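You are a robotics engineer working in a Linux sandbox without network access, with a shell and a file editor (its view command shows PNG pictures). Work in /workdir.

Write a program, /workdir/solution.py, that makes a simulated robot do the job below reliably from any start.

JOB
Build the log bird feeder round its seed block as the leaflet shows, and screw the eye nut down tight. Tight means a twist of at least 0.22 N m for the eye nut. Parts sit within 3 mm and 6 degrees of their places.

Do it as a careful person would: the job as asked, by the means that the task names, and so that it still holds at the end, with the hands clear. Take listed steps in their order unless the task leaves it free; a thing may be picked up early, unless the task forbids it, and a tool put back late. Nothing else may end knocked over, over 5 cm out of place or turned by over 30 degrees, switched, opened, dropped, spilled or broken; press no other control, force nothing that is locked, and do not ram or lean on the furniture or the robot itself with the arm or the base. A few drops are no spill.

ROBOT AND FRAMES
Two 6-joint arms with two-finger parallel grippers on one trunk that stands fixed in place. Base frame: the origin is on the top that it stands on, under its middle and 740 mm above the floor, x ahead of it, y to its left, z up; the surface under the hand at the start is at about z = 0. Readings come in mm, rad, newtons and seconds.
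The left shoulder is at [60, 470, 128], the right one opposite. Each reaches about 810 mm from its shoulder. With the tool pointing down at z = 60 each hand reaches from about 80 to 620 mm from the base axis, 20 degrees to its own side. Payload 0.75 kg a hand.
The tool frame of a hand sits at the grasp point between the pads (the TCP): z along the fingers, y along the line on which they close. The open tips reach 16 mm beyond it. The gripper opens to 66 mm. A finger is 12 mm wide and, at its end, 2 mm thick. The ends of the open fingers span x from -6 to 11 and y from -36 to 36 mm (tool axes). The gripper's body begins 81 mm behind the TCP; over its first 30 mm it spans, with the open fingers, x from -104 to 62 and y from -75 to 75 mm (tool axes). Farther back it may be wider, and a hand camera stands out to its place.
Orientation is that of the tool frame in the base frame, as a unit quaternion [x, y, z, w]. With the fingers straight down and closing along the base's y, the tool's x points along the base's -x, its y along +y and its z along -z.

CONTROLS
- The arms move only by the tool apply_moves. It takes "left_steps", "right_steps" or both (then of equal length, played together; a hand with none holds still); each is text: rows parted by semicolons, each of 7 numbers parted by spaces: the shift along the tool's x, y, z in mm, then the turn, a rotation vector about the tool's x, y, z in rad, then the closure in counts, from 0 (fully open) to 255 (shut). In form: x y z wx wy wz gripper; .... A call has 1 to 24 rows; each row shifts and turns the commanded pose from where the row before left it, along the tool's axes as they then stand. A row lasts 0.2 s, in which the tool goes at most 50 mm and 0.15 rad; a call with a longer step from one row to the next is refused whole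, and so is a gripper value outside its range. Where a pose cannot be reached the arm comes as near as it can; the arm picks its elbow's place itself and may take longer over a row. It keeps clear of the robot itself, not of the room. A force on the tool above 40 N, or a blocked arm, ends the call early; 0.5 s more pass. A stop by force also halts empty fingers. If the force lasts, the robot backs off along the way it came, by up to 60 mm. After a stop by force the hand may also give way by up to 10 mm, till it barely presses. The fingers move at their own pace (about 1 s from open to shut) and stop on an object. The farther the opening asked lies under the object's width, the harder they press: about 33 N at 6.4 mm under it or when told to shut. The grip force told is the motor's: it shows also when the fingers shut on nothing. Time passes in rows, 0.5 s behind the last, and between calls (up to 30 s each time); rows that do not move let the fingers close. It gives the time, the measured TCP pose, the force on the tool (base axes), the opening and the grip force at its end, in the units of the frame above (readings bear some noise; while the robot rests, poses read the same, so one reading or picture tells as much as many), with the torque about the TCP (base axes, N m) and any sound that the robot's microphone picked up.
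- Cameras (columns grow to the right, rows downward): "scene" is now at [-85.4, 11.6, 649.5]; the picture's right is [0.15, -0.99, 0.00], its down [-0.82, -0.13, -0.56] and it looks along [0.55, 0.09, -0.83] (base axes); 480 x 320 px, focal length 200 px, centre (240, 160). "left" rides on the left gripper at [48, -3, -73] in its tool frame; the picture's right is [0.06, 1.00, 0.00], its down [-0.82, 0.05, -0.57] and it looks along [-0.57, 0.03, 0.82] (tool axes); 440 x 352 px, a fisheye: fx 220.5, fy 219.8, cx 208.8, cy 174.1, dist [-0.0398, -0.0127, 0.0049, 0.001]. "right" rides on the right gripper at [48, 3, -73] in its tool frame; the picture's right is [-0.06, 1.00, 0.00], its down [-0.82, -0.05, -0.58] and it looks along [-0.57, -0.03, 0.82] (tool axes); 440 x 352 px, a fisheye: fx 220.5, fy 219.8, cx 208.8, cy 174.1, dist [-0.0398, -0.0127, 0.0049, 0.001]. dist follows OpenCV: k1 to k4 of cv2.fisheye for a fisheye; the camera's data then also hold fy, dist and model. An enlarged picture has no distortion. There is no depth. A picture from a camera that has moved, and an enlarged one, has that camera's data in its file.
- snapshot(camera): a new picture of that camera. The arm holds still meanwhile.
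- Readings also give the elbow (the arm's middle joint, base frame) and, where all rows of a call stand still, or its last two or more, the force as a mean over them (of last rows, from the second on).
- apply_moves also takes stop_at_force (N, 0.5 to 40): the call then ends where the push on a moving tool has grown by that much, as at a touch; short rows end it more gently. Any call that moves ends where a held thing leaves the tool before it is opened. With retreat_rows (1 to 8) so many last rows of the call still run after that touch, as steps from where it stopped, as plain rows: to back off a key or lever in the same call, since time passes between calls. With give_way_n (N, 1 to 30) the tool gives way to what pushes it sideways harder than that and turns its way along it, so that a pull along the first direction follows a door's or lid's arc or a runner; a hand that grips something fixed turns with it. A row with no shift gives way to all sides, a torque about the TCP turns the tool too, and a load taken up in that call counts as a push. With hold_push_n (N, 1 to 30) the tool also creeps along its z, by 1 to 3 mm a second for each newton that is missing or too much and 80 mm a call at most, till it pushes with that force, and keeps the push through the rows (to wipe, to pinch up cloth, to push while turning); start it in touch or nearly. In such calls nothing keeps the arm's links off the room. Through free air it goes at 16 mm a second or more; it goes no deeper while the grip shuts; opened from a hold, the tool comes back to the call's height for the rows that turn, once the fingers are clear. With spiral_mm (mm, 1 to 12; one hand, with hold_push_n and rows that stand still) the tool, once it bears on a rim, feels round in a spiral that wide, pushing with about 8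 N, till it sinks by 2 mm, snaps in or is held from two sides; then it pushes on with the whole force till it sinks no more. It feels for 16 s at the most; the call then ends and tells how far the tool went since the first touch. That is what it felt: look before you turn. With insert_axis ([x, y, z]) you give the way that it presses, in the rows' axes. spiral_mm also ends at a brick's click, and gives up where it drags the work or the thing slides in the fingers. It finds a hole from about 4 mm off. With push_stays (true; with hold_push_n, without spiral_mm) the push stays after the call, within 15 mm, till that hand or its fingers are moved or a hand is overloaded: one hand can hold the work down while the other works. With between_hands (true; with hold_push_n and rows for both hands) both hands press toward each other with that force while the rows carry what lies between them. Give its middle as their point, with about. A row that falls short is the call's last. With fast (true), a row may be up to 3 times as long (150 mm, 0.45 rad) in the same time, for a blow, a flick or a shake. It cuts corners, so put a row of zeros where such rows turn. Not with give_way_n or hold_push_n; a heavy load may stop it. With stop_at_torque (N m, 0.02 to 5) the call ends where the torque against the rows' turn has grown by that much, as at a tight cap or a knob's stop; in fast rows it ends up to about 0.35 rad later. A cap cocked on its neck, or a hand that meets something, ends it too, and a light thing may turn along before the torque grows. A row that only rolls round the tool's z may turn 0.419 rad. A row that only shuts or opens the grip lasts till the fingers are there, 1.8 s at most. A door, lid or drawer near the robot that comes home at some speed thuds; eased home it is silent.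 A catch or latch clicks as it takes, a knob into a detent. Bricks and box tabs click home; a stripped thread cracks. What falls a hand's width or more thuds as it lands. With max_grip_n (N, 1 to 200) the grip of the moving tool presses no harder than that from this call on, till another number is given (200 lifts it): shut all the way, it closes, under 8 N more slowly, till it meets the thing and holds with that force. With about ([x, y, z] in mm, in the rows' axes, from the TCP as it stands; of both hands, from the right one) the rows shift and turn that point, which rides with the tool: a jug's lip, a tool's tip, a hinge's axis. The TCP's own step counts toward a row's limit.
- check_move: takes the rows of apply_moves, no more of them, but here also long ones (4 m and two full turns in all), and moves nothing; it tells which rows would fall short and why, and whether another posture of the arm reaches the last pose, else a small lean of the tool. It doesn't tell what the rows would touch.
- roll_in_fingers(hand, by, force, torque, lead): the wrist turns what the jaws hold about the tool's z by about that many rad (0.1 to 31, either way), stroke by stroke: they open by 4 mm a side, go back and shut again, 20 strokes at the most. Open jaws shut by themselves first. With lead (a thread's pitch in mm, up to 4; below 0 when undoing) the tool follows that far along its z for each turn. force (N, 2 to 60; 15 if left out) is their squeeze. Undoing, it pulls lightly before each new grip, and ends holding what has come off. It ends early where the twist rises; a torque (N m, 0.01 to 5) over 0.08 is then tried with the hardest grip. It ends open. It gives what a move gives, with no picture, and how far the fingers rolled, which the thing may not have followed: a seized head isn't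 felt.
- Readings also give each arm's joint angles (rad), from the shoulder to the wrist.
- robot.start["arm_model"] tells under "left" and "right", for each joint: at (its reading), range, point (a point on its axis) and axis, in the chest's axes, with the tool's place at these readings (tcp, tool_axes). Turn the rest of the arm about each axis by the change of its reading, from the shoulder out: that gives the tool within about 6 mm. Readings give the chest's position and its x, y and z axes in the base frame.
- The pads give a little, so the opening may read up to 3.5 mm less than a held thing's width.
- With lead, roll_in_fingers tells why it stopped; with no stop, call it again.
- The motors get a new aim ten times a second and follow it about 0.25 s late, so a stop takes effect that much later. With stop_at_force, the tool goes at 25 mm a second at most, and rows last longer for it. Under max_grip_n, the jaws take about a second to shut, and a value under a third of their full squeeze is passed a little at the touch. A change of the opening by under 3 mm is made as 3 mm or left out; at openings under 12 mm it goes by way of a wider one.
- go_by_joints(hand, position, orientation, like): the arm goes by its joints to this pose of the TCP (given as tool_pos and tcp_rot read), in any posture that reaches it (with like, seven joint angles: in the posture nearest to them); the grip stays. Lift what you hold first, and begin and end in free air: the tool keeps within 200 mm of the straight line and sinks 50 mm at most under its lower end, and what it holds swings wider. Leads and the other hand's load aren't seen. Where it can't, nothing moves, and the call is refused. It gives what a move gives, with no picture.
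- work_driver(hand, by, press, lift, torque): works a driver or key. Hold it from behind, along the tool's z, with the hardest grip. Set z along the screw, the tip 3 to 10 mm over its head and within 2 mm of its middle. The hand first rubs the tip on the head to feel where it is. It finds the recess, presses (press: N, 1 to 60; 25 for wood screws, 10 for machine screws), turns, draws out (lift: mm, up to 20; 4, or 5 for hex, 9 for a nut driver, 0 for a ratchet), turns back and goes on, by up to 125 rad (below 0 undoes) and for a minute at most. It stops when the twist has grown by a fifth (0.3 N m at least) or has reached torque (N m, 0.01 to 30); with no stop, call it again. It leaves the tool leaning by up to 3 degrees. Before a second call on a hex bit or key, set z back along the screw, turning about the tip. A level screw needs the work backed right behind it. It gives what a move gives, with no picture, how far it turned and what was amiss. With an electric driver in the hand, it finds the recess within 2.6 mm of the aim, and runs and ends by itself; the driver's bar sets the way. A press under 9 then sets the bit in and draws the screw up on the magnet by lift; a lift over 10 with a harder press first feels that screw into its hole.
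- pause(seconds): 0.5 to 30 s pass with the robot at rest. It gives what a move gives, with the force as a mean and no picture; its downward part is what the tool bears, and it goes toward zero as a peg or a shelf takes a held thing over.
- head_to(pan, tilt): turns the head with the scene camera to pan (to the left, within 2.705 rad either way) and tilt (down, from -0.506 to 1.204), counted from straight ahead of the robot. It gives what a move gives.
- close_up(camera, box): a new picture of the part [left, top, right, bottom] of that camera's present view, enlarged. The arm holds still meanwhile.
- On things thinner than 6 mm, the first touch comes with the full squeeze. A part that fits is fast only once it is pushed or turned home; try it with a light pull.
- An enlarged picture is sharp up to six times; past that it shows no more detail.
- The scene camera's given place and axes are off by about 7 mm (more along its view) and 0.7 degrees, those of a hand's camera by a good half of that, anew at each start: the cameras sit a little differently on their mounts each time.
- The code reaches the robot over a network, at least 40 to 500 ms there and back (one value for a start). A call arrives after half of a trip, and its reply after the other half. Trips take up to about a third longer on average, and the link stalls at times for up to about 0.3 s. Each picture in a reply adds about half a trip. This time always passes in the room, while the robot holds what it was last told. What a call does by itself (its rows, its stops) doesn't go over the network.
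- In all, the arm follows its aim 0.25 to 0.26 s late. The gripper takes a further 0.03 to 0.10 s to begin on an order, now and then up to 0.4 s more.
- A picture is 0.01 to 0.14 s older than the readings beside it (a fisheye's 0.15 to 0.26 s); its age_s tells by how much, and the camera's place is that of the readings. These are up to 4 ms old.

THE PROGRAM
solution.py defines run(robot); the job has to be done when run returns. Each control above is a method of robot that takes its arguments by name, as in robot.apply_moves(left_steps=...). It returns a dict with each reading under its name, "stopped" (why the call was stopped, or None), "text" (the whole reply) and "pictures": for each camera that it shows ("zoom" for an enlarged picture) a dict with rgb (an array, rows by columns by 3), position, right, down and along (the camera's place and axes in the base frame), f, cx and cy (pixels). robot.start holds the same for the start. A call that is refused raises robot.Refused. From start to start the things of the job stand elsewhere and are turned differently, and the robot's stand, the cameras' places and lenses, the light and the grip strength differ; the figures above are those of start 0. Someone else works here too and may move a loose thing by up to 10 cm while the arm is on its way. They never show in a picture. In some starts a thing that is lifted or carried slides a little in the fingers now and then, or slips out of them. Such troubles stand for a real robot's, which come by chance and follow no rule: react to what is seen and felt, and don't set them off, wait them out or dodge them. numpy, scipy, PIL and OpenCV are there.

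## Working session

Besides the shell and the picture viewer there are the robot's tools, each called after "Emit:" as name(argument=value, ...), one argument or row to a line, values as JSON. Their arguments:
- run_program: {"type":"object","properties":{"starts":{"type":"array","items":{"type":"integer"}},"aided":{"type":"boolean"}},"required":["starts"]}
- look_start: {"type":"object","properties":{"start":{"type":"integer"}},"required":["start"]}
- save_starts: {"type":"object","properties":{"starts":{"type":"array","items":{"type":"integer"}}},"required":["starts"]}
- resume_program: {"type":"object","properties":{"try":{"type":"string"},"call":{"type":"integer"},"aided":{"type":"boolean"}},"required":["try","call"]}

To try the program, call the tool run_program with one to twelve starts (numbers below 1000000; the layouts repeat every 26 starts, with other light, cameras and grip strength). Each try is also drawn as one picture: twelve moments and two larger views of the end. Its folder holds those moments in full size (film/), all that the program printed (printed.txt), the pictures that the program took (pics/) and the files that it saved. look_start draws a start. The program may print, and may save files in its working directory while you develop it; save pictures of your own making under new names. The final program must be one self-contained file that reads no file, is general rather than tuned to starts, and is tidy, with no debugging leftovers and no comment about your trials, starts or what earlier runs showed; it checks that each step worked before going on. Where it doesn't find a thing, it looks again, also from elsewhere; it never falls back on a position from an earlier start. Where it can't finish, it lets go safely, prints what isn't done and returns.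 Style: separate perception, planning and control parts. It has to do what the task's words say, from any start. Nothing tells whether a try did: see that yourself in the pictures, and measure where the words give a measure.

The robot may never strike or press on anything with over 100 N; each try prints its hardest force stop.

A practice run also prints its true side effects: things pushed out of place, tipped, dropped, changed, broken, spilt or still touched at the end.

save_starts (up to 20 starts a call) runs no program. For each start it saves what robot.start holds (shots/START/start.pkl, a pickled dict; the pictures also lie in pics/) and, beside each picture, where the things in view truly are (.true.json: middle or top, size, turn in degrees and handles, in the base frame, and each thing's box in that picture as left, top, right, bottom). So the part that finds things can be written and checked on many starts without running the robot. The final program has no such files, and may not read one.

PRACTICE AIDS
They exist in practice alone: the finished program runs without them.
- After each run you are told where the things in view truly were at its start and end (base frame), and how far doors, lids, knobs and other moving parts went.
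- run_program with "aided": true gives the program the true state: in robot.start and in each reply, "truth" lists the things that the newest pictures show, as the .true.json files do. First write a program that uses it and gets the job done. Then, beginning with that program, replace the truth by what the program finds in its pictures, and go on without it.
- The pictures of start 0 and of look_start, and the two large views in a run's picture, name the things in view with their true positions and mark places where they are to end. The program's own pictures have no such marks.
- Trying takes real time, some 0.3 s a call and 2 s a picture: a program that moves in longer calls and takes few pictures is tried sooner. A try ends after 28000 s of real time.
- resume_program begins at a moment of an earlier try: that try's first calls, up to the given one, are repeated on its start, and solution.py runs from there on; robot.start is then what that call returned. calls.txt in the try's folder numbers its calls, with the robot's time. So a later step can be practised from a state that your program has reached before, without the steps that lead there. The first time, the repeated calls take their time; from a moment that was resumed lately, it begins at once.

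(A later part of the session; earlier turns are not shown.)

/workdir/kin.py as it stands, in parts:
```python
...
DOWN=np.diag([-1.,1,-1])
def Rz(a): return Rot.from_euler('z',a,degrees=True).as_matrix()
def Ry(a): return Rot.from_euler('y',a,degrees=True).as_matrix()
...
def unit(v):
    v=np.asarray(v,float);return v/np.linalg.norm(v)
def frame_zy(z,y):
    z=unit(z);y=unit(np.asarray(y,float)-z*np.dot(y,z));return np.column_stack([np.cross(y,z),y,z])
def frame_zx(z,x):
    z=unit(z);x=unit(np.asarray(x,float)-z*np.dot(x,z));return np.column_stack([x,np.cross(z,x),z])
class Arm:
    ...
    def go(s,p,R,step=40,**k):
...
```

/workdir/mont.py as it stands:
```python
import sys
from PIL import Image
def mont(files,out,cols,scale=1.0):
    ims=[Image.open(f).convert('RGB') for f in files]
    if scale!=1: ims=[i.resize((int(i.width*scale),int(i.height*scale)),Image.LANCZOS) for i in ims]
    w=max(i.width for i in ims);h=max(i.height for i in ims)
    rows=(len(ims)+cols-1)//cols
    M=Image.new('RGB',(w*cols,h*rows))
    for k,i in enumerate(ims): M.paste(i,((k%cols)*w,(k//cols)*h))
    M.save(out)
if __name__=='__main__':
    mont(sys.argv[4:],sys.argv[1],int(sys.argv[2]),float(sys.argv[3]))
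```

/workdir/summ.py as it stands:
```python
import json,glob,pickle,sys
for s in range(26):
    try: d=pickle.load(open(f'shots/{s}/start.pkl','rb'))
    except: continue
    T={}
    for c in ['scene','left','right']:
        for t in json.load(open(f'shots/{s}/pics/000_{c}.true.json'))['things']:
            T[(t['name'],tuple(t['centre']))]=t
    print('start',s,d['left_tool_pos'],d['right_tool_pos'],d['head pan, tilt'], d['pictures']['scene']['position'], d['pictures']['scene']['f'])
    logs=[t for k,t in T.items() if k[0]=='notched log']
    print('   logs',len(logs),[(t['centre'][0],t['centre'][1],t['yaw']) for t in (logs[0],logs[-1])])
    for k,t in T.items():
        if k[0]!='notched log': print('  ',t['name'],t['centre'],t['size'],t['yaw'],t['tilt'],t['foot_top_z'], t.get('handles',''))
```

Emit:
run_program(
  starts=[0],
)

```text
start 0: the program ran to its end; ended at 12 s after 21 calls; force stops 0; side effects: none; picture: runs/007_start0/film.png
truly, at the start (base frame, mm): feeder floor middle [445.0, 30.0, 103.0], turned 94.0 degrees; notched log middle [598.0, -336.0, 26.0], turned 90.0 degrees; notched log middle [598.0, -184.0, 26.0], turned 90.0 degrees; notched log middle [554.0, -336.0, 26.0], turned 90.0 degrees; notched log middle [554.0, -184.0, 26.0], turned 90.0 degrees; notched log middle [510.0, -336.0, 26.0], turned 90.0 degrees; notched log middle [510.0, -184.0, 26.0], turned 90.0 degrees; notched log middle [466.0, -336.0, 26.0], turned 90.0 degrees; notched log middle [466.0, -184.0, 26.0], turned 90.0 degrees; notched log middle [422.0, -336.0, 26.0], turned 90.0 degrees; notched log middle [422.0, -184.0, 26.0], turned 90.0 degrees; seed block middle [584.0, 187.0, 49.0], turned 93.0 degrees; gable middle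 [452.0, 161.0, 46.0], turned -177.0 degrees; gable middle [450.0, 205.0, 46.0], turned -177.0 degrees; feeder roof middle [395.0, 363.0, 42.0], turned 25.0 degrees; copper collar middle [573.0, 250.0, 16.0], turned 1.0 degrees
truly, at the end (base frame, mm): feeder floor middle [445.0, 30.0, 103.0], turned 94.0 degrees; notched log middle [598.0, -336.0, 26.0], turned 90.0 degrees; notched log middle [598.0, -184.0, 26.0], turned 90.0 degrees; notched log middle [554.0, -336.0, 26.0], turned 90.0 degrees; notched log middle [554.0, -184.0, 26.0], turned 90.0 degrees; notched log middle [510.0, -336.0, 26.0], turned 90.0 degrees; notched log middle [510.0, -184.0, 26.0], turned 90.0 degrees; notched log middle [466.0, -336.0, 26.0], turned 90.0 degrees; notched log middle [466.0, -184.0, 26.0], turned 90.0 degrees; notched log middle [422.0, -336.0, 26.0], turned 90.0 degrees; notched log middle [422.0, -184.0, 26.0], turned 90.0 degrees; seed block middle [584.0, 187.0, 49.0], turned 93.0 degrees; gable middle [452.0, 161.0, 46.0], turned -177.0 degrees; gable middle [450.0, 205.0, 46.0], turned -177.0 degrees; feeder roof middle [395.0, 363.0, 42.0], turned 25.0 degrees; eye nut middle [604.0, 348.0, 17.0], turned 73.0 degrees
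go [380. 190. 220.] -> [381.5 189.8 217.7] [0.46 0.69 0.23] None [13.7, -12.7, 6.3] [0.716, 0.244, 0.0, 1.285, 0.002, 1.628, 0.721] [] 1.4
go [380. 190. 220.] -> [381.7 189.1 216.3] [0.19 0.43 0.27] None [13.0, -12.1, 5.6] [0.716, 0.239, 0.0, 1.295, 0.002, 1.616, -0.588] [] 4.0
go [380. 190. 220.] -> [381.3 189.1 216. ] [0.07 0.61 0.27] None [8.0, -7.9, -0.1] [0.716, 0.239, 0.0, 1.299, 0.005, 1.613, -1.897] [] 6.6
go [370. 140. 240.] -> [368.7 140.6 241.2] [-0.18 -0.31  0.06] None [-13.2, 7.8, -8.1] [0.62, 0.295, 0.0, 1.201, 0.464, 1.642, -2.251] [] 8.3
go [330.  70. 290.] -> [335.1  80.2 286.7] [ 0.   -3.04  2.61] None [-15.1, 12.1, -7.0] [0.691, 0.756, 0.0, 0.387, 0.869, 2.187, -1.967] [] 9.7
-21.315942797581926 is not a number from 0 to 352
-30.57268142031151 is not a number from 0 to 352
-37.16840958794248 is not a number from 0 to 352
-37.49142800557448 is not a number from 0 to 352
-28.734794005391024 is not a number from 0 to 352
```

```bash
cd /workdir; python3 - <<'E'
import glob,cv2,numpy as np
fs=sorted(glob.glob('runs/007_start0/pics/*_zoom.png'))
ims=[cv2.rotate(cv2.imread(f),cv2.ROTATE_180) for f in fs][::-1]
l=cv2.rotate(cv2.imread(sorted(glob.glob('runs/007_start0/pics/*_left.png'))[-1]),cv2.ROTATE_180)
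ims.append(cv2.copyMakeBorder(l,0,88,0,0,0));ims.append(np.zeros_like(ims[0]))
cv2.imwrite('m.png',np.vstack([np.hstack(ims[4*r:4*r+4]) for r in range(3)]))
E
```

```text
(no output)
```

View /workdir/m.png

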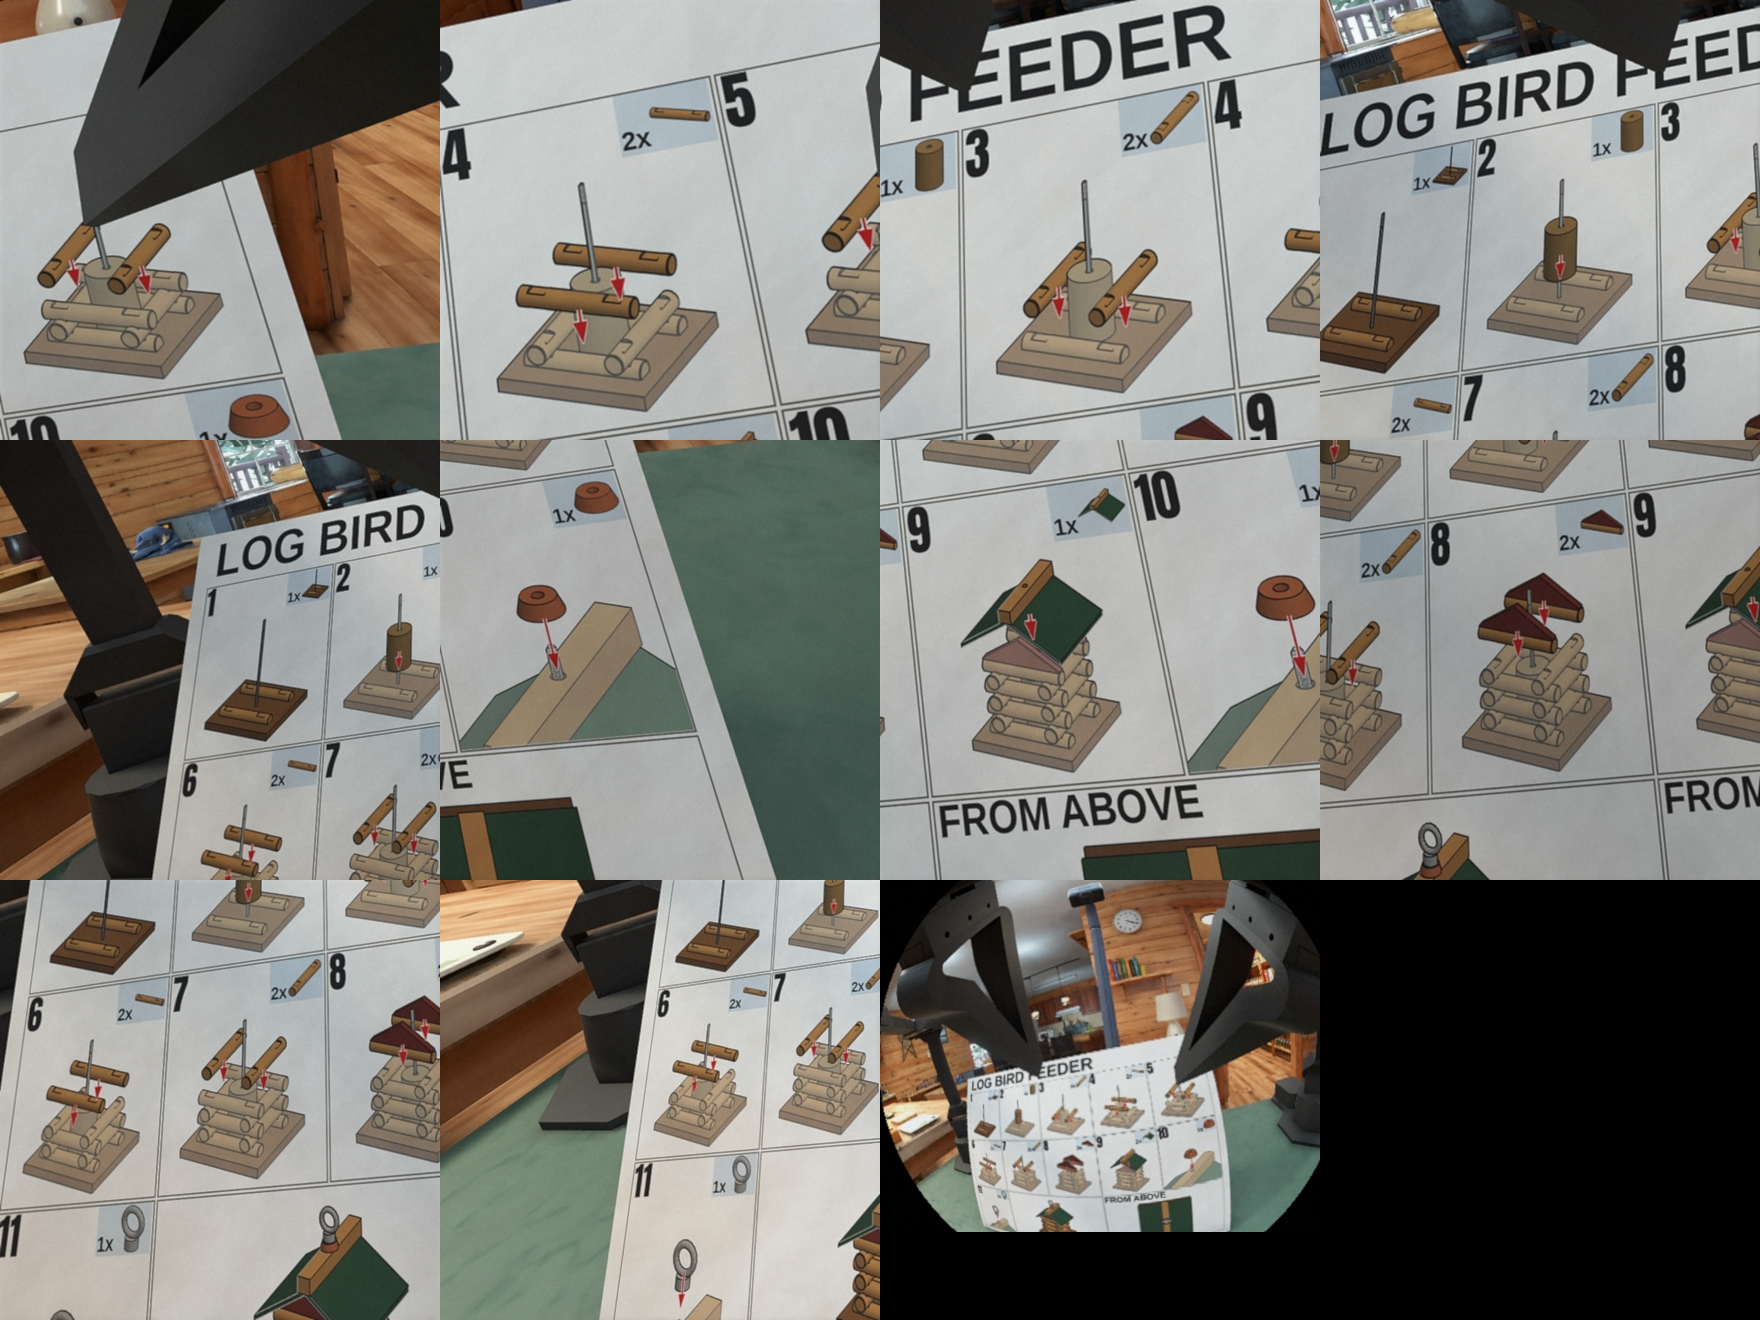

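```bash
cd /workdir
cat >> kin.py <<'E'
def rot(axis,a):
    return Rot.from_rotvec(np.array(axis,float)*a).as_matrix()
def fk(h,q):
    s=1 if h=='right' else -1
    S=np.array([60,-470*s,128.])
    R=rot([0,0,1],s*q[0])@rot([0,1,0],q[1]);E=S+R@[60,0,300]
    R=R@rot([0,1,0],q[3]);W=E+R@[0,0,300]
    R=R@rot([0,0,1],s*q[4])@rot([0,1,0],q[5])@rot([0,0,1],s*q[6])
    return W+R[:,2]*199.7,R
def ik(h,p,R):
    s=1 if h=='right' else -1
    W=np.array(p)-R[:,2]*199.7-[60,-470*s,128.]
    a=np.arctan2(W[1],W[0]);r=np.hypot(W[0],W[1]);d=np.linalg.norm(W);L=np.hypot(60,300);o=np.arctan2(60,300)
    if d>605.9: return []
    b=np.arccos((d*d-L*L-300**2)/(2*L*300))
    q2=np.arctan2(r,W[2])-np.arctan2(300*np.sin(b),L+300*np.cos(b))-o;q4=b+o
    M=(rot([0,0,1],a)@rot([0,1,0],q2+q4)).T@R
    out=[]
    for sg in (1,-1):
        q6=sg*np.arccos(np.clip(M[2,2],-1,1));q5=np.arctan2(sg*M[1,2],sg*M[0,2]);q7=np.arctan2(sg*M[2,1],-sg*M[2,0])
        out.append(np.array([s*a,q2,0,q4,s*q5,q6,s*q7]))
    return out
def proj(pic,P):
    d=np.array(P,float)-pic['position'];x,y,z=d@pic['right'],d@pic['down'],d@pic['along']
    if 'dist' not in pic: return np.stack([pic['cx']+pic['f']*x/z,pic['cy']+pic['f']*y/z],-1)
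    r=np.hypot(x,y);th=np.arctan2(r,z);k=pic['dist'];td=th*(1+k[0]*th**2+k[1]*th**4+k[2]*th**6+k[3]*th**8)
    return np.stack([pic['cx']+pic['f']*td*x/r,pic['cy']+pic['fy']*td*y/r],-1)
E
python3 - <<'E'
from kin import *
import pickle
for s in (0,1,5):
  d=pickle.load(open(f'shots/{s}/start.pkl','rb'))
  for h in ('left','right'):
    q=d['arm_model'][h]['at'];p,R=fk(h,q);R0=Rot.from_quat(d[h+'_tcp_rot']).as_matrix()
    print(p-d[h+'_tool_pos'],np.degrees(Rot.from_matrix(R@R0.T).as_rotvec()),ik(h,p,R)[0]-q)
print(fk('left',[0.717, 0.311, 0.0, 1.243, 0.316, 1.384, -2.187])[0], [388.1,102.6,215.1])
cam=np.array([-79,9,657.]);P=np.array([330,190,330.]);v=unit(P-cam)
z=unit(np.cross(v,[0,0,1]));print(z)
for zz in (z,unit(z+[0,0,-1]-v*(v@[0,0,-1]))):
  for R in (frame_zx(zz,-v),frame_zy(zz,v),frame_zy(zz,-v),frame_zx(zz,v)):
    print(ik('left',P,R))
E
```

```text
[ 0.07 -0.44 -0.15] [ 0.05  0.1  -0.03] [ 0.  0.  0. -0.  0.  0.  0.]
[ 0.07  0.21 -0.08] [-0.03  0.04  0.04] [ 0.  0.  0. -0.  0.  0. -0.]
[0.41 0.1  0.13] [-0.02  0.05 -0.07] [ 0.  0.  0. -0. -0.  0.  0.]
[-0.26 -0.4  -0.1 ] [-0.07 -0.01  0.  ] [ 0.  0.  0. -0. -0.  0.  0.]
[ 0.03 -0.34  0.11] [-0.04  0.06  0.02] [ 0.  0.  0. -0. -0.  0.  0.]
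[0.1  0.27 0.07] [0.01 0.14 0.07] [ 0.  0.  0.  0. -0.  0.  0.]
[388.6  102.64 214.43] [388.1, 102.6, 215.1]
[ 0.4  -0.91  0.  ]
[array([ 0.48, -0.43,  0.  ,  2.33,  1.95,  0.74,  0.14]), array([ 0.48, -0.43,  0.  ,  2.33, -1.2 , -0.74, -3.  ])]
[array([ 0.48, -0.43,  0.  ,  2.33,  1.95,  0.74, -1.43]), array([ 0.48, -0.43,  0.  ,  2.33, -1.2 , -0.74,  1.71])]
[array([ 0.48, -0.43,  0.  ,  2.33,  1.95,  0.74,  1.71]), array([ 0.48, -0.43,  0.  ,  2.33, -1.2 , -0.74, -1.43])]
[array([ 0.48, -0.43,  0.  ,  2.33,  1.95,  0.74, -3.  ]), array([ 0.48, -0.43,  0.  ,  2.33, -1.2 , -0.74,  0.14])]
[array([ 0.37, -0.21,  0.  ,  1.79,  1.01,  1.27,  0.93]), array([ 0.37, -0.21,  0.  ,  1.79, -2.13, -1.27, -2.21])]
[array([ 0.37, -0.21,  0.  ,  1.79,  1.01,  1.27, -0.64]), array([ 0.37, -0.21,  0.  ,  1.79, -2.13, -1.27,  2.5 ])]
[array([ 0.37, -0.21,  0.  ,  1.79,  1.01,  1.27,  2.5 ]), array([ 0.37, -0.21,  0.  ,  1.79, -2.13, -1.27, -0.64])]
[array([ 0.37, -0.21,  0.  ,  1.79,  1.01,  1.27, -2.21]), array([ 0.37, -0.21,  0.  ,  1.79, -2.13, -1.27,  0.93])]
```

```bash
cd /workdir; cp kin.py solution.py; cat >> solution.py <<'E'
import pickle
def run(robot):
    L=Arm(robot,'left')
    L.go([350,600,280],DOWN)
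    cam=np.array([-79,9,657.]);P=np.array([380,170,280.]);v=unit(P-cam)
    z=unit(np.cross(v,[0,0,1]));zz=unit(z+[0,0,-1]-v*(v@[0,0,-1]))
    L.go([380,300,280],DOWN)
    robot.head_to(pan=0.45,tilt=0.6)
    out=[]
    R=frame_zx(zz,-v)
    for a,g in ((0,0),(90,0),(180,0),(180,255),(90,255),(-80,150)):
        L.g=g
        R1=R@Rz(a)
        if a==-80: L.go(P,R)
        L.go(P,R1)
        d=robot.snapshot(camera='scene');pic=d['pictures']['scene']
        u,w=proj(pic,P-zz*100)
        d=robot.close_up(camera='scene',box=[u-110,w-75,u+110,w+75])
        out.append((L.p,L.R,d['pictures']['zoom']))
        d=robot.snapshot(camera='left')
    pickle.dump(out,open('grip.pkl','wb'))
E
```

```text
(no output)
```

Emit:
run_program(
  starts=[1],
)

```text
start 1: the program ran to its end; ended at 33 s after 28 calls; force stops 0; side effects: none; picture: runs/008_start1/film.png
truly, at the start (base frame, mm): feeder floor middle [447.0, 13.0, 103.0], turned 99.0 degrees; notched log middle [598.0, -336.0, 26.0], turned 90.0 degrees; notched log middle [598.0, -184.0, 26.0], turned 90.0 degrees; notched log middle [554.0, -336.0, 26.0], turned 90.0 degrees; notched log middle [554.0, -184.0, 26.0], turned 90.0 degrees; notched log middle [510.0, -336.0, 26.0], turned 90.0 degrees; notched log middle [510.0, -184.0, 26.0], turned 90.0 degrees; notched log middle [466.0, -336.0, 26.0], turned 90.0 degrees; notched log middle [466.0, -184.0, 26.0], turned 90.0 degrees; notched log middle [422.0, -336.0, 26.0], turned 90.0 degrees; notched log middle [422.0, -184.0, 26.0], turned 90.0 degrees; seed block middle [591.0, 172.0, 49.0], turned 91.0 degrees; gable middle [458.0, 150.0, 46.0], turned -179.0 degrees; gable middle [458.0, 194.0, 46.0], turned -179.0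 degrees; feeder roof middle [455.0, 366.0, 47.0], turned -176.0 degrees; copper collar middle [590.0, 262.0, 16.0], turned 91.0 degrees
truly, at the end (base frame, mm): feeder floor middle [447.0, 13.0, 103.0], turned 99.0 degrees; notched log middle [598.0, -336.0, 26.0], turned 90.0 degrees; notched log middle [598.0, -184.0, 26.0], turned 90.0 degrees; notched log middle [554.0, -336.0, 26.0], turned 90.0 degrees; notched log middle [554.0, -184.0, 26.0], turned 90.0 degrees; notched log middle [510.0, -336.0, 26.0], turned 90.0 degrees; notched log middle [510.0, -184.0, 26.0], turned 90.0 degrees; notched log middle [466.0, -336.0, 26.0], turned 90.0 degrees; notched log middle [466.0, -184.0, 26.0], turned 90.0 degrees; notched log middle [422.0, -336.0, 26.0], turned 90.0 degrees; notched log middle [422.0, -184.0, 26.0], turned 90.0 degrees; seed block middle [591.0, 172.0, 49.0], turned 91.0 degrees; gable middle [458.0, 150.0, 46.0], turned -179.0 degrees; gable middle [458.0, 194.0, 46.0], turned -179.0 degrees; feeder roof middle [455.0, 366.0, 47.0], turned -176.0 degrees; copper collar middle [590.0, 262.0, 16.0], turned 91.0 degrees
go [350. 600. 280.] -> [350.2 602.5 274.9] [-0.34  0.69 -0.11] None [1.9, 0.4, -6.0] [-0.428, -0.115, 0.0, 1.546, -0.002, 1.726, -0.431] [] 1.3
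go [380. 300. 280.] -> [376.6 301.2 276.1] [ 1.03  0.   -0.34] None [-9.4, 5.3, -7.4] [0.497, 0.016, 0.0, 1.391, -0.016, 1.742, 0.489] [] 3.6
go [380. 170. 280.] -> [383.4 170.2 269.1] [1.7  0.67 0.15] None [13.8, -3.4, 2.8] [0.361, 0.044, 0.0, 1.705, 1.056, 1.276, 0.763] [] 7.9
go [380. 170. 280.] -> [382.6 169.2 269.6] [1.44 0.85 0.15] None [5.1, -3.1, -1.5] [0.363, 0.042, 0.0, 1.709, 1.061, 1.272, -0.806] [] 12.3
go [380. 170. 280.] -> [382.1 169.2 270.3] [1.35 0.84 0.16] None [5.2, -2.1, -0.8] [0.363, 0.04, 0.0, 1.709, 1.063, 1.274, -2.377] [] 16.7
go [380. 170. 280.] -> [381.6 169.4 270.4] [ 1.38  0.49 -0.23] None [-0.3, -0.9, -3.4] [0.363, 0.04, 0.0, 1.709, 1.061, 1.276, -2.386] [] 19.7
go [380. 170. 280.] -> [382.  169.4 270.9] [ 1.37  0.28 -0.11] None [2.2, -1.2, -2.1] [0.363, 0.038, 0.0, 1.709, 1.061, 1.274, -0.815] [] 24.1
go [380. 170. 280.] -> [381.6 169.6 271. ] [ 1.35  0.27 -0.1 ] None [5.9, -2.3, -0.8] [0.363, 0.038, 0.0, 1.71, 1.063, 1.274, 0.756] [] 28.4
go [380. 170. 280.] -> [381.5 169.6 271.4] [ 1.32  0.11 -0.22] None [5.8, -1.0, 0.0] [0.363, 0.037, 0.0, 1.71, 1.063, 1.274, 2.147] [] 31.2
```

```bash
cd /workdir; ls runs/008_start1; python3 - <<'E'
from kin import *
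import pickle,cv2
out=pickle.load(open('runs/008_start1/grip.pkl','rb'))
ims=[]
for k,(p,R,pic) in enumerate(out):
    S=1.6
    im=pic['rgb'][:,:,::-1].astype(np.float32)/255
    im=cv2.resize((im**0.6*255).astype(np.uint8),None,fx=S,fy=S,interpolation=cv2.INTER_CUBIC)
    v=pic['along'];ax=0 if abs(R[:,0]@(p-pic['position']))<abs(R[:,1]@(p-pic['position'])) else 1
    for a in range(-100,101,20):
        for z in range(-200,21,20):
            u=proj(pic,p+R[:,ax]*a+R[:,2]*z)*S
            cv2.circle(im,tuple(np.round(u).astype(int)),2 if a%100==0 or z%100==0 else 1,(0,255,255) if a>0 else (255,0,255) if a<0 else (0,0,255),-1)
    cv2.putText(im,'xy'[ax],(5,20),0,0.7,(0,255,255),2)
    ims.append(im[:, 100:668])
cv2.imwrite('m.png',np.vstack([np.hstack(ims[3*r:3*r+3]) for r in range(2)]))
E
```

```text
calls.txt
film
film.png
grip.pkl
pics
printed.txt
solution.py
```

View /workdir/m.png

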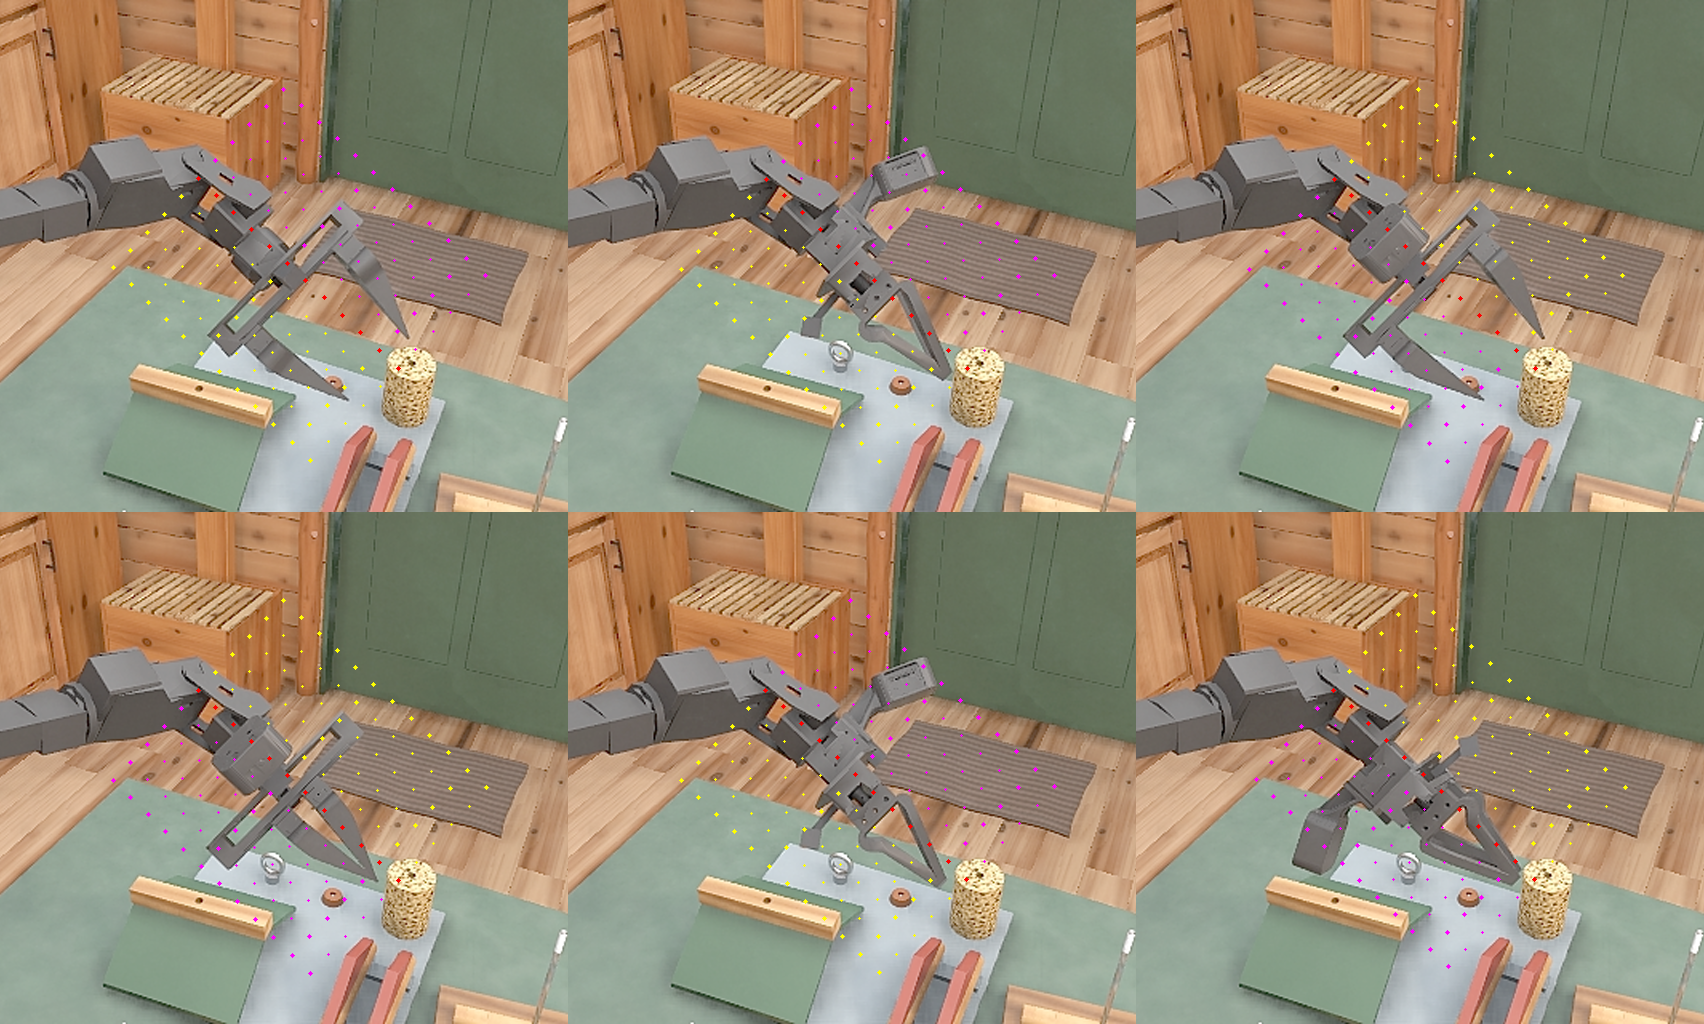

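```bash
cd /workdir; python3 - <<'E'
from kin import *
import pickle,cv2
out=pickle.load(open('runs/008_start1/grip.pkl','rb'))
ims=[]
for k,ax,ang,off in ((4,0,-3.0,[9.5,-2]),(2,1,3.5,[-16,-2]),(3,1,3.5,[-15,-2])):
    p,R,pic=out[k];S=3.5
    a,z=np.meshgrid(np.arange(-110*S,(80 if ax==0 else 90)*S)/S,np.arange(-215*S,25*S)/S)
    if ax==1: a=a[:,70:];z=z[:,70:]
    c,s=np.cos(np.radians(-ang)),np.sin(np.radians(-ang))
    A=c*a+s*z+off[0];Z=-s*a+c*z+off[1]
    u=proj(pic,p+A[...,None]*R[:,ax]+Z[...,None]*R[:,2]).astype(np.float32)-0.5
    im=cv2.remap(pic['rgb'][:,:,::-1].copy(),u[...,0],u[...,1],cv2.INTER_CUBIC)
    im=((im/255.)**0.6*255).astype(np.uint8)
    for x in range(-100,81,20):
        X=int((x-a[0,0])*S);cv2.line(im,(X,0),(X,2000),(255,255,0) if x else (0,0,255),1);cv2.putText(im,str(x),(X,12),0,0.4,(0,0,0))
    for x in range(-200,21,20):
        X=int((x-z[0,0])*S);cv2.line(im,(0,X),(2000,X),(255,255,0) if x else (0,0,255),1);cv2.putText(im,str(x),(0,X),0,0.4,(0,0,0))
    ims.append(im)
cv2.imwrite('m.png',np.hstack(ims))
E
```

```text
(no output)
```

View /workdir/m.png

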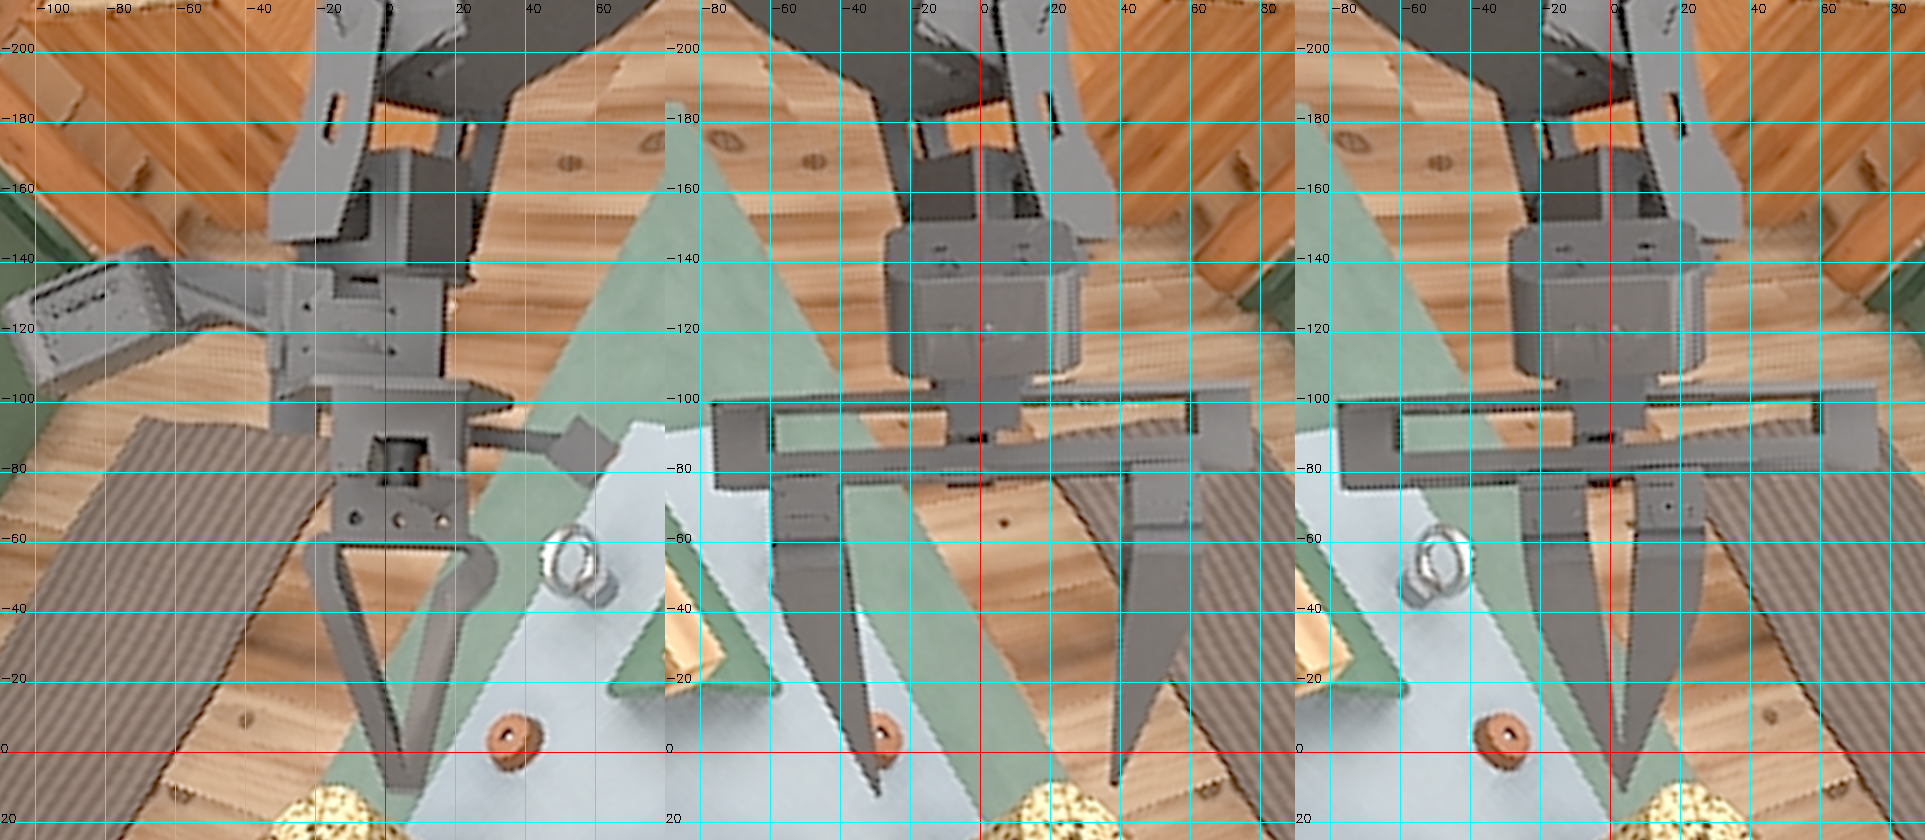

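```bash
cd /workdir
cp kin.py solution.py; cat >> solution.py <<'E'
def look(robot,A,P,size):
    pic=robot.snapshot(camera=A.h)['pictures'][A.h]
    for p,s in zip(P,size):
        u,v=proj(pic,p);w=s/np.linalg.norm(np.array(p)-pic['position'])*220/2
        w=min(w,u,v,440-u,352-v)
        try: robot.close_up(camera=A.h,box=[u-w,v-w,u+w,v+w])
        except robot.Refused as e: print(e)
def aim(A,cam,target):
    cam=np.array(cam,float);v=unit(np.array(target)-cam)
    F=frame_zx(v,[0,0,-1])@Ry(12)
    p=cam-F@[48,0,-73]
    print(ik(A.h,p,F))
    A.go(p,F)
def run(robot):
    L=Arm(robot,'left');R=Arm(robot,'right')
    R.go([330,-700,280],DOWN);R.go([330,-480,260],DOWN)
    aim(R,[400,-520,90],[422,-336,26]);look(robot,R,[[422,-380,26],[460,-340,26]],[80,200])
    aim(R,[310,-400,70],[422,-360,26]);look(robot,R,[[422,-380,26],[422,-340,26]],[80,180])
    aim(R,[310,-400,200],[422,-300,26])
    aim(R,[400,-170,160],[447,13,40]);look(robot,R,[[447,13,20],[415,-40,20]],[240,90])
    aim(R,[400,-170,230],[447,13,190]);look(robot,R,[[447,13,190]],[70])
    aim(R,[310,-400,250],[422,-300,26])
    L.go([350,600,280],DOWN)
    aim(L,[440,570,200],[455,366,50]);look(robot,L,[[455,366,50]],[260])
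    aim(L,[440,600,90],[455,366,50]);look(robot,L,[[455,400,50]],[200])
    aim(L,[500,500,220],[590,330,30])
    aim(L,[570,470,110],[590,330,30]);look(robot,L,[[589,342,33],[590,262,16],[591,172,60]],[80,50,130])
    aim(L,[500,450,220],[458,200,30])
    aim(L,[440,330,170],[458,190,40]);look(robot,L,[[458,190,40],[410,194,30]],[200,80])
E
```

```text
(no output)
```

Emit:
run_program(
  starts=[1],
)

```text
start 1: the program ran to its end; ended at 38 s after 37 calls; force stops 0; side effects: none; picture: runs/009_start1/film.png
truly, at the start (base frame, mm): feeder floor middle [447.0, 13.0, 103.0], turned 99.0 degrees; notched log middle [598.0, -336.0, 26.0], turned 90.0 degrees; notched log middle [598.0, -184.0, 26.0], turned 90.0 degrees; notched log middle [554.0, -336.0, 26.0], turned 90.0 degrees; notched log middle [554.0, -184.0, 26.0], turned 90.0 degrees; notched log middle [510.0, -336.0, 26.0], turned 90.0 degrees; notched log middle [510.0, -184.0, 26.0], turned 90.0 degrees; notched log middle [466.0, -336.0, 26.0], turned 90.0 degrees; notched log middle [466.0, -184.0, 26.0], turned 90.0 degrees; notched log middle [422.0, -336.0, 26.0], turned 90.0 degrees; notched log middle [422.0, -184.0, 26.0], turned 90.0 degrees; seed block middle [591.0, 172.0, 49.0], turned 91.0 degrees; gable middle [458.0, 150.0, 46.0], turned -179.0 degrees; gable middle [458.0, 194.0, 46.0], turned -179.0 degrees; feeder roof middle [455.0, 366.0, 47.0], turned -176.0 degrees; copper collar middle [590.0, 262.0, 16.0], turned 91.0 degrees
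truly, at the end (base frame, mm): feeder floor middle [447.0, 13.0, 103.0], turned 99.0 degrees; notched log middle [598.0, -336.0, 26.0], turned 90.0 degrees; notched log middle [598.0, -184.0, 26.0], turned 90.0 degrees; notched log middle [554.0, -336.0, 26.0], turned 90.0 degrees; notched log middle [554.0, -184.0, 26.0], turned 90.0 degrees; notched log middle [510.0, -336.0, 26.0], turned 90.0 degrees; notched log middle [510.0, -184.0, 26.0], turned 90.0 degrees; notched log middle [466.0, -336.0, 26.0], turned 90.0 degrees; notched log middle [466.0, -184.0, 26.0], turned 90.0 degrees; notched log middle [422.0, -336.0, 26.0], turned 90.0 degrees; notched log middle [422.0, -184.0, 26.0], turned 90.0 degrees; seed block middle [591.0, 172.0, 49.0], turned 91.0 degrees; gable middle [458.0, 150.0, 46.0], turned -179.0 degrees; gable middle [458.0, 194.0, 46.0], turned -179.0 degrees; feeder roof middle [455.0, 366.0, 47.0], turned -176.0 degrees; copper collar middle [590.0, 262.0, 16.0], turned 91.0 degrees
), array([ 0.64,  0.25,  0.  ,  1.73, -2.32, -0.66,  1.93])]
go [421.33 -86.96 143.19] -> [ 503.  -137.9  145.8] [  9.41 -18.84 -17.  ] None [-9.0, -4.9, 1.9] [0.543, 0.253, 0.0, 1.906, 1.871, 0.297, -2.3] [] 14.7
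[array([ 0.58,  0.11,  0.  ,  1.78,  1.3 ,  0.69, -1.57]), array([ 0.58,  0.11,  0.  ,  1.78, -1.85, -0.69,  1.57])]
go [421.44 -86.51 244.23] -> [ 472.1 -143.9  232.8] [  9.02 -18.51 -16.32] None [11.9, 7.3, -2.0] [0.499, 0.094, 0.0, 2.04, 2.243, 0.604, -2.648] [] 17.3
[array([ 0.27, -0.33,  0.  ,  2.05,  0.19,  1.08, -0.52]), array([ 0.27, -0.33,  0.  ,  2.05, -2.95, -1.08,  2.62])]
go [ 363.49 -352.24  200.09] -> [ 369.4 -372.9  125. ] [ 10.44 -19.39 -16.8 ] None [10.2, 3.1, -2.2] [0.237, -0.421, 0.0, 2.543, 0.389, 0.284, -0.536] [] 20.5
go [350. 600. 280.] -> [349.9 603.2 273.8] [-0.34  0.8   0.  ] None [1.9, 0.5, -5.7] [-0.429, -0.115, 0.0, 1.55, -0.002, 1.723, -0.431] [] 21.9
[array([-0.38,  0.19,  0.  ,  1.66,  0.69,  1.55, -1.98]), array([-0.38,  0.19,  0.  ,  1.66, -2.45, -1.55,  1.16])]
go [446.19 485.81 177.5 ] -> [442.7 487.4 177. ] [0.82 0.23 0.4 ] None [-11.3, -4.9, -3.2] [-0.379, 0.182, 0.0, 1.674, 0.677, 1.543, -1.977] [] 25.1
[array([-0.55,  0.51,  0.  ,  1.7 ,  0.98,  1.7 , -2.35]), array([-0.55,  0.51,  0.  ,  1.7 , -2.17, -1.7 ,  0.79])]
go [445.47 514.61 107.64] -> [445.9 514.3 109.2] [ 1.05 -0.09  0.04] None [-4.1, -2.4, 2.9] [-0.548, 0.497, 0.0, 1.703, 0.965, 1.688, -2.34] [] 27.5
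[array([-0.13,  0.26,  0.  ,  1.48,  0.58,  1.23, -1.36]), array([-0.13,  0.26,  0.  ,  1.48, -2.56, -1.23,  1.78])]
go [537.54 429.09 185.41] -> [533.5 428.4 173.2] [-0.24  1.67 -0.55] None [1.1, 1.1, -4.4] [-0.131, 0.272, 0.0, 1.499, 0.578, 1.237, -1.374] [] 30.3
[array([-0.12,  0.63,  0.  ,  1.31,  0.88,  1.32, -1.84]), array([-0.12,  0.63,  0.  ,  1.31, -2.26, -1.32,  1.31])]
go [582.23 384.39  97.58] -> [580.1 388.9  94.2] [1.09 0.39 0.26] None [-14.3, -1.4, -0.2] [-0.129, 0.621, 0.0, 1.316, 0.864, 1.316, -1.833] [] 31.9
[array([-0.06,  0.32,  0.  ,  1.4 ,  0.7 ,  1.6 , -1.84]), array([-0.06,  0.32,  0.  ,  1.4 , -2.45, -1.6 ,  1.3 ])]
go [486.05 366.98 196.62] -> [489.2 367.8 189. ] [0.53 0.64 0.27] None [12.1, 1.4, -1.3] [-0.058, 0.344, 0.0, 1.395, 0.688, 1.593, -1.838] [] 35.2
[array([ 0.28,  0.18,  0.  ,  1.78,  0.67,  1.03, -1.48]), array([ 0.28,  0.18,  0.  ,  1.78, -2.47, -1.03,  1.67])]
go [450.38 249.28 138.24] -> [450.1 249.4 131. ] [ 0.84  0.99 -0.65] None [13.6, -2.9, -1.3] [0.278, 0.197, 0.0, 1.765, 0.654, 1.042, -1.471] [] 36.8
```

```bash
cd /workdir; grep go runs/009_start1/printed.txt | head -6; python3 mont.py m.png 4 1 runs/009_start1/pics/*_zoom.png; ls runs/009_start1/pics/*_zoom.png | xargs -n1 basename | tr '\n' ' '
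```

```text
go [ 330. -700.  280.] -> [ 328.7 -701.7  272.1] [0.69 1.15 0.23] None [0.8, -1.3, -6.5] [-0.71, 0.01, 0.0, 1.412, -0.003, 1.742, -0.714] [] 1.1
go [ 330. -480.  260.] -> [ 330.2 -480.8  258.1] [-0.46  0.46  0.11] None [9.9, 0.0, 6.8] [-0.033, -0.283, 0.0, 1.77, -0.009, 1.665, -0.037] [] 3.0
go [ 410.36 -433.32   93.47] -> [ 407.9 -434.8   90.7] [-1.17  0.6  -0.05] None [-8.8, 4.1, 1.5] [-0.384, 0.262, 0.0, 2.063, 0.983, 1.367, -2.332] [] 6.4
go [ 392.26 -370.62   71.56] -> [ 395.1 -374.2   67.8] [-1.16 -0.06  0.36] None [8.8, 0.7, -5.8] [0.222, -0.11, 0.0, 2.71, 2.923, 0.466, -3.032] [] 10.1
go [ 367.6  -348.57  159.14] -> [ 383.5 -368.8   81.9] [ 10.43 -18.17 -16.23] None [0.7, -2.2, -5.8] [0.209, -0.239, 0.0, 2.642, 2.208, 0.197, -2.386] [] 12.5
go [421.33 -86.96 143.19] -> [ 503.  -137.9  145.8] [  9.41 -18.84 -17.  ] None [-9.0, -4.9, 1.9] [0.543, 0.253, 0.0, 1.906, 1.871, 0.297, -2.3] [] 14.7
006_zoom.png 007_zoom.png 010_zoom.png 011_zoom.png 016_zoom.png 017_zoom.png 021_zoom.png 027_zoom.png 030_zoom.png 035_zoom.png 036_zoom.png 037_zoom.png 042_zoom.png 043_zoom.png 
```

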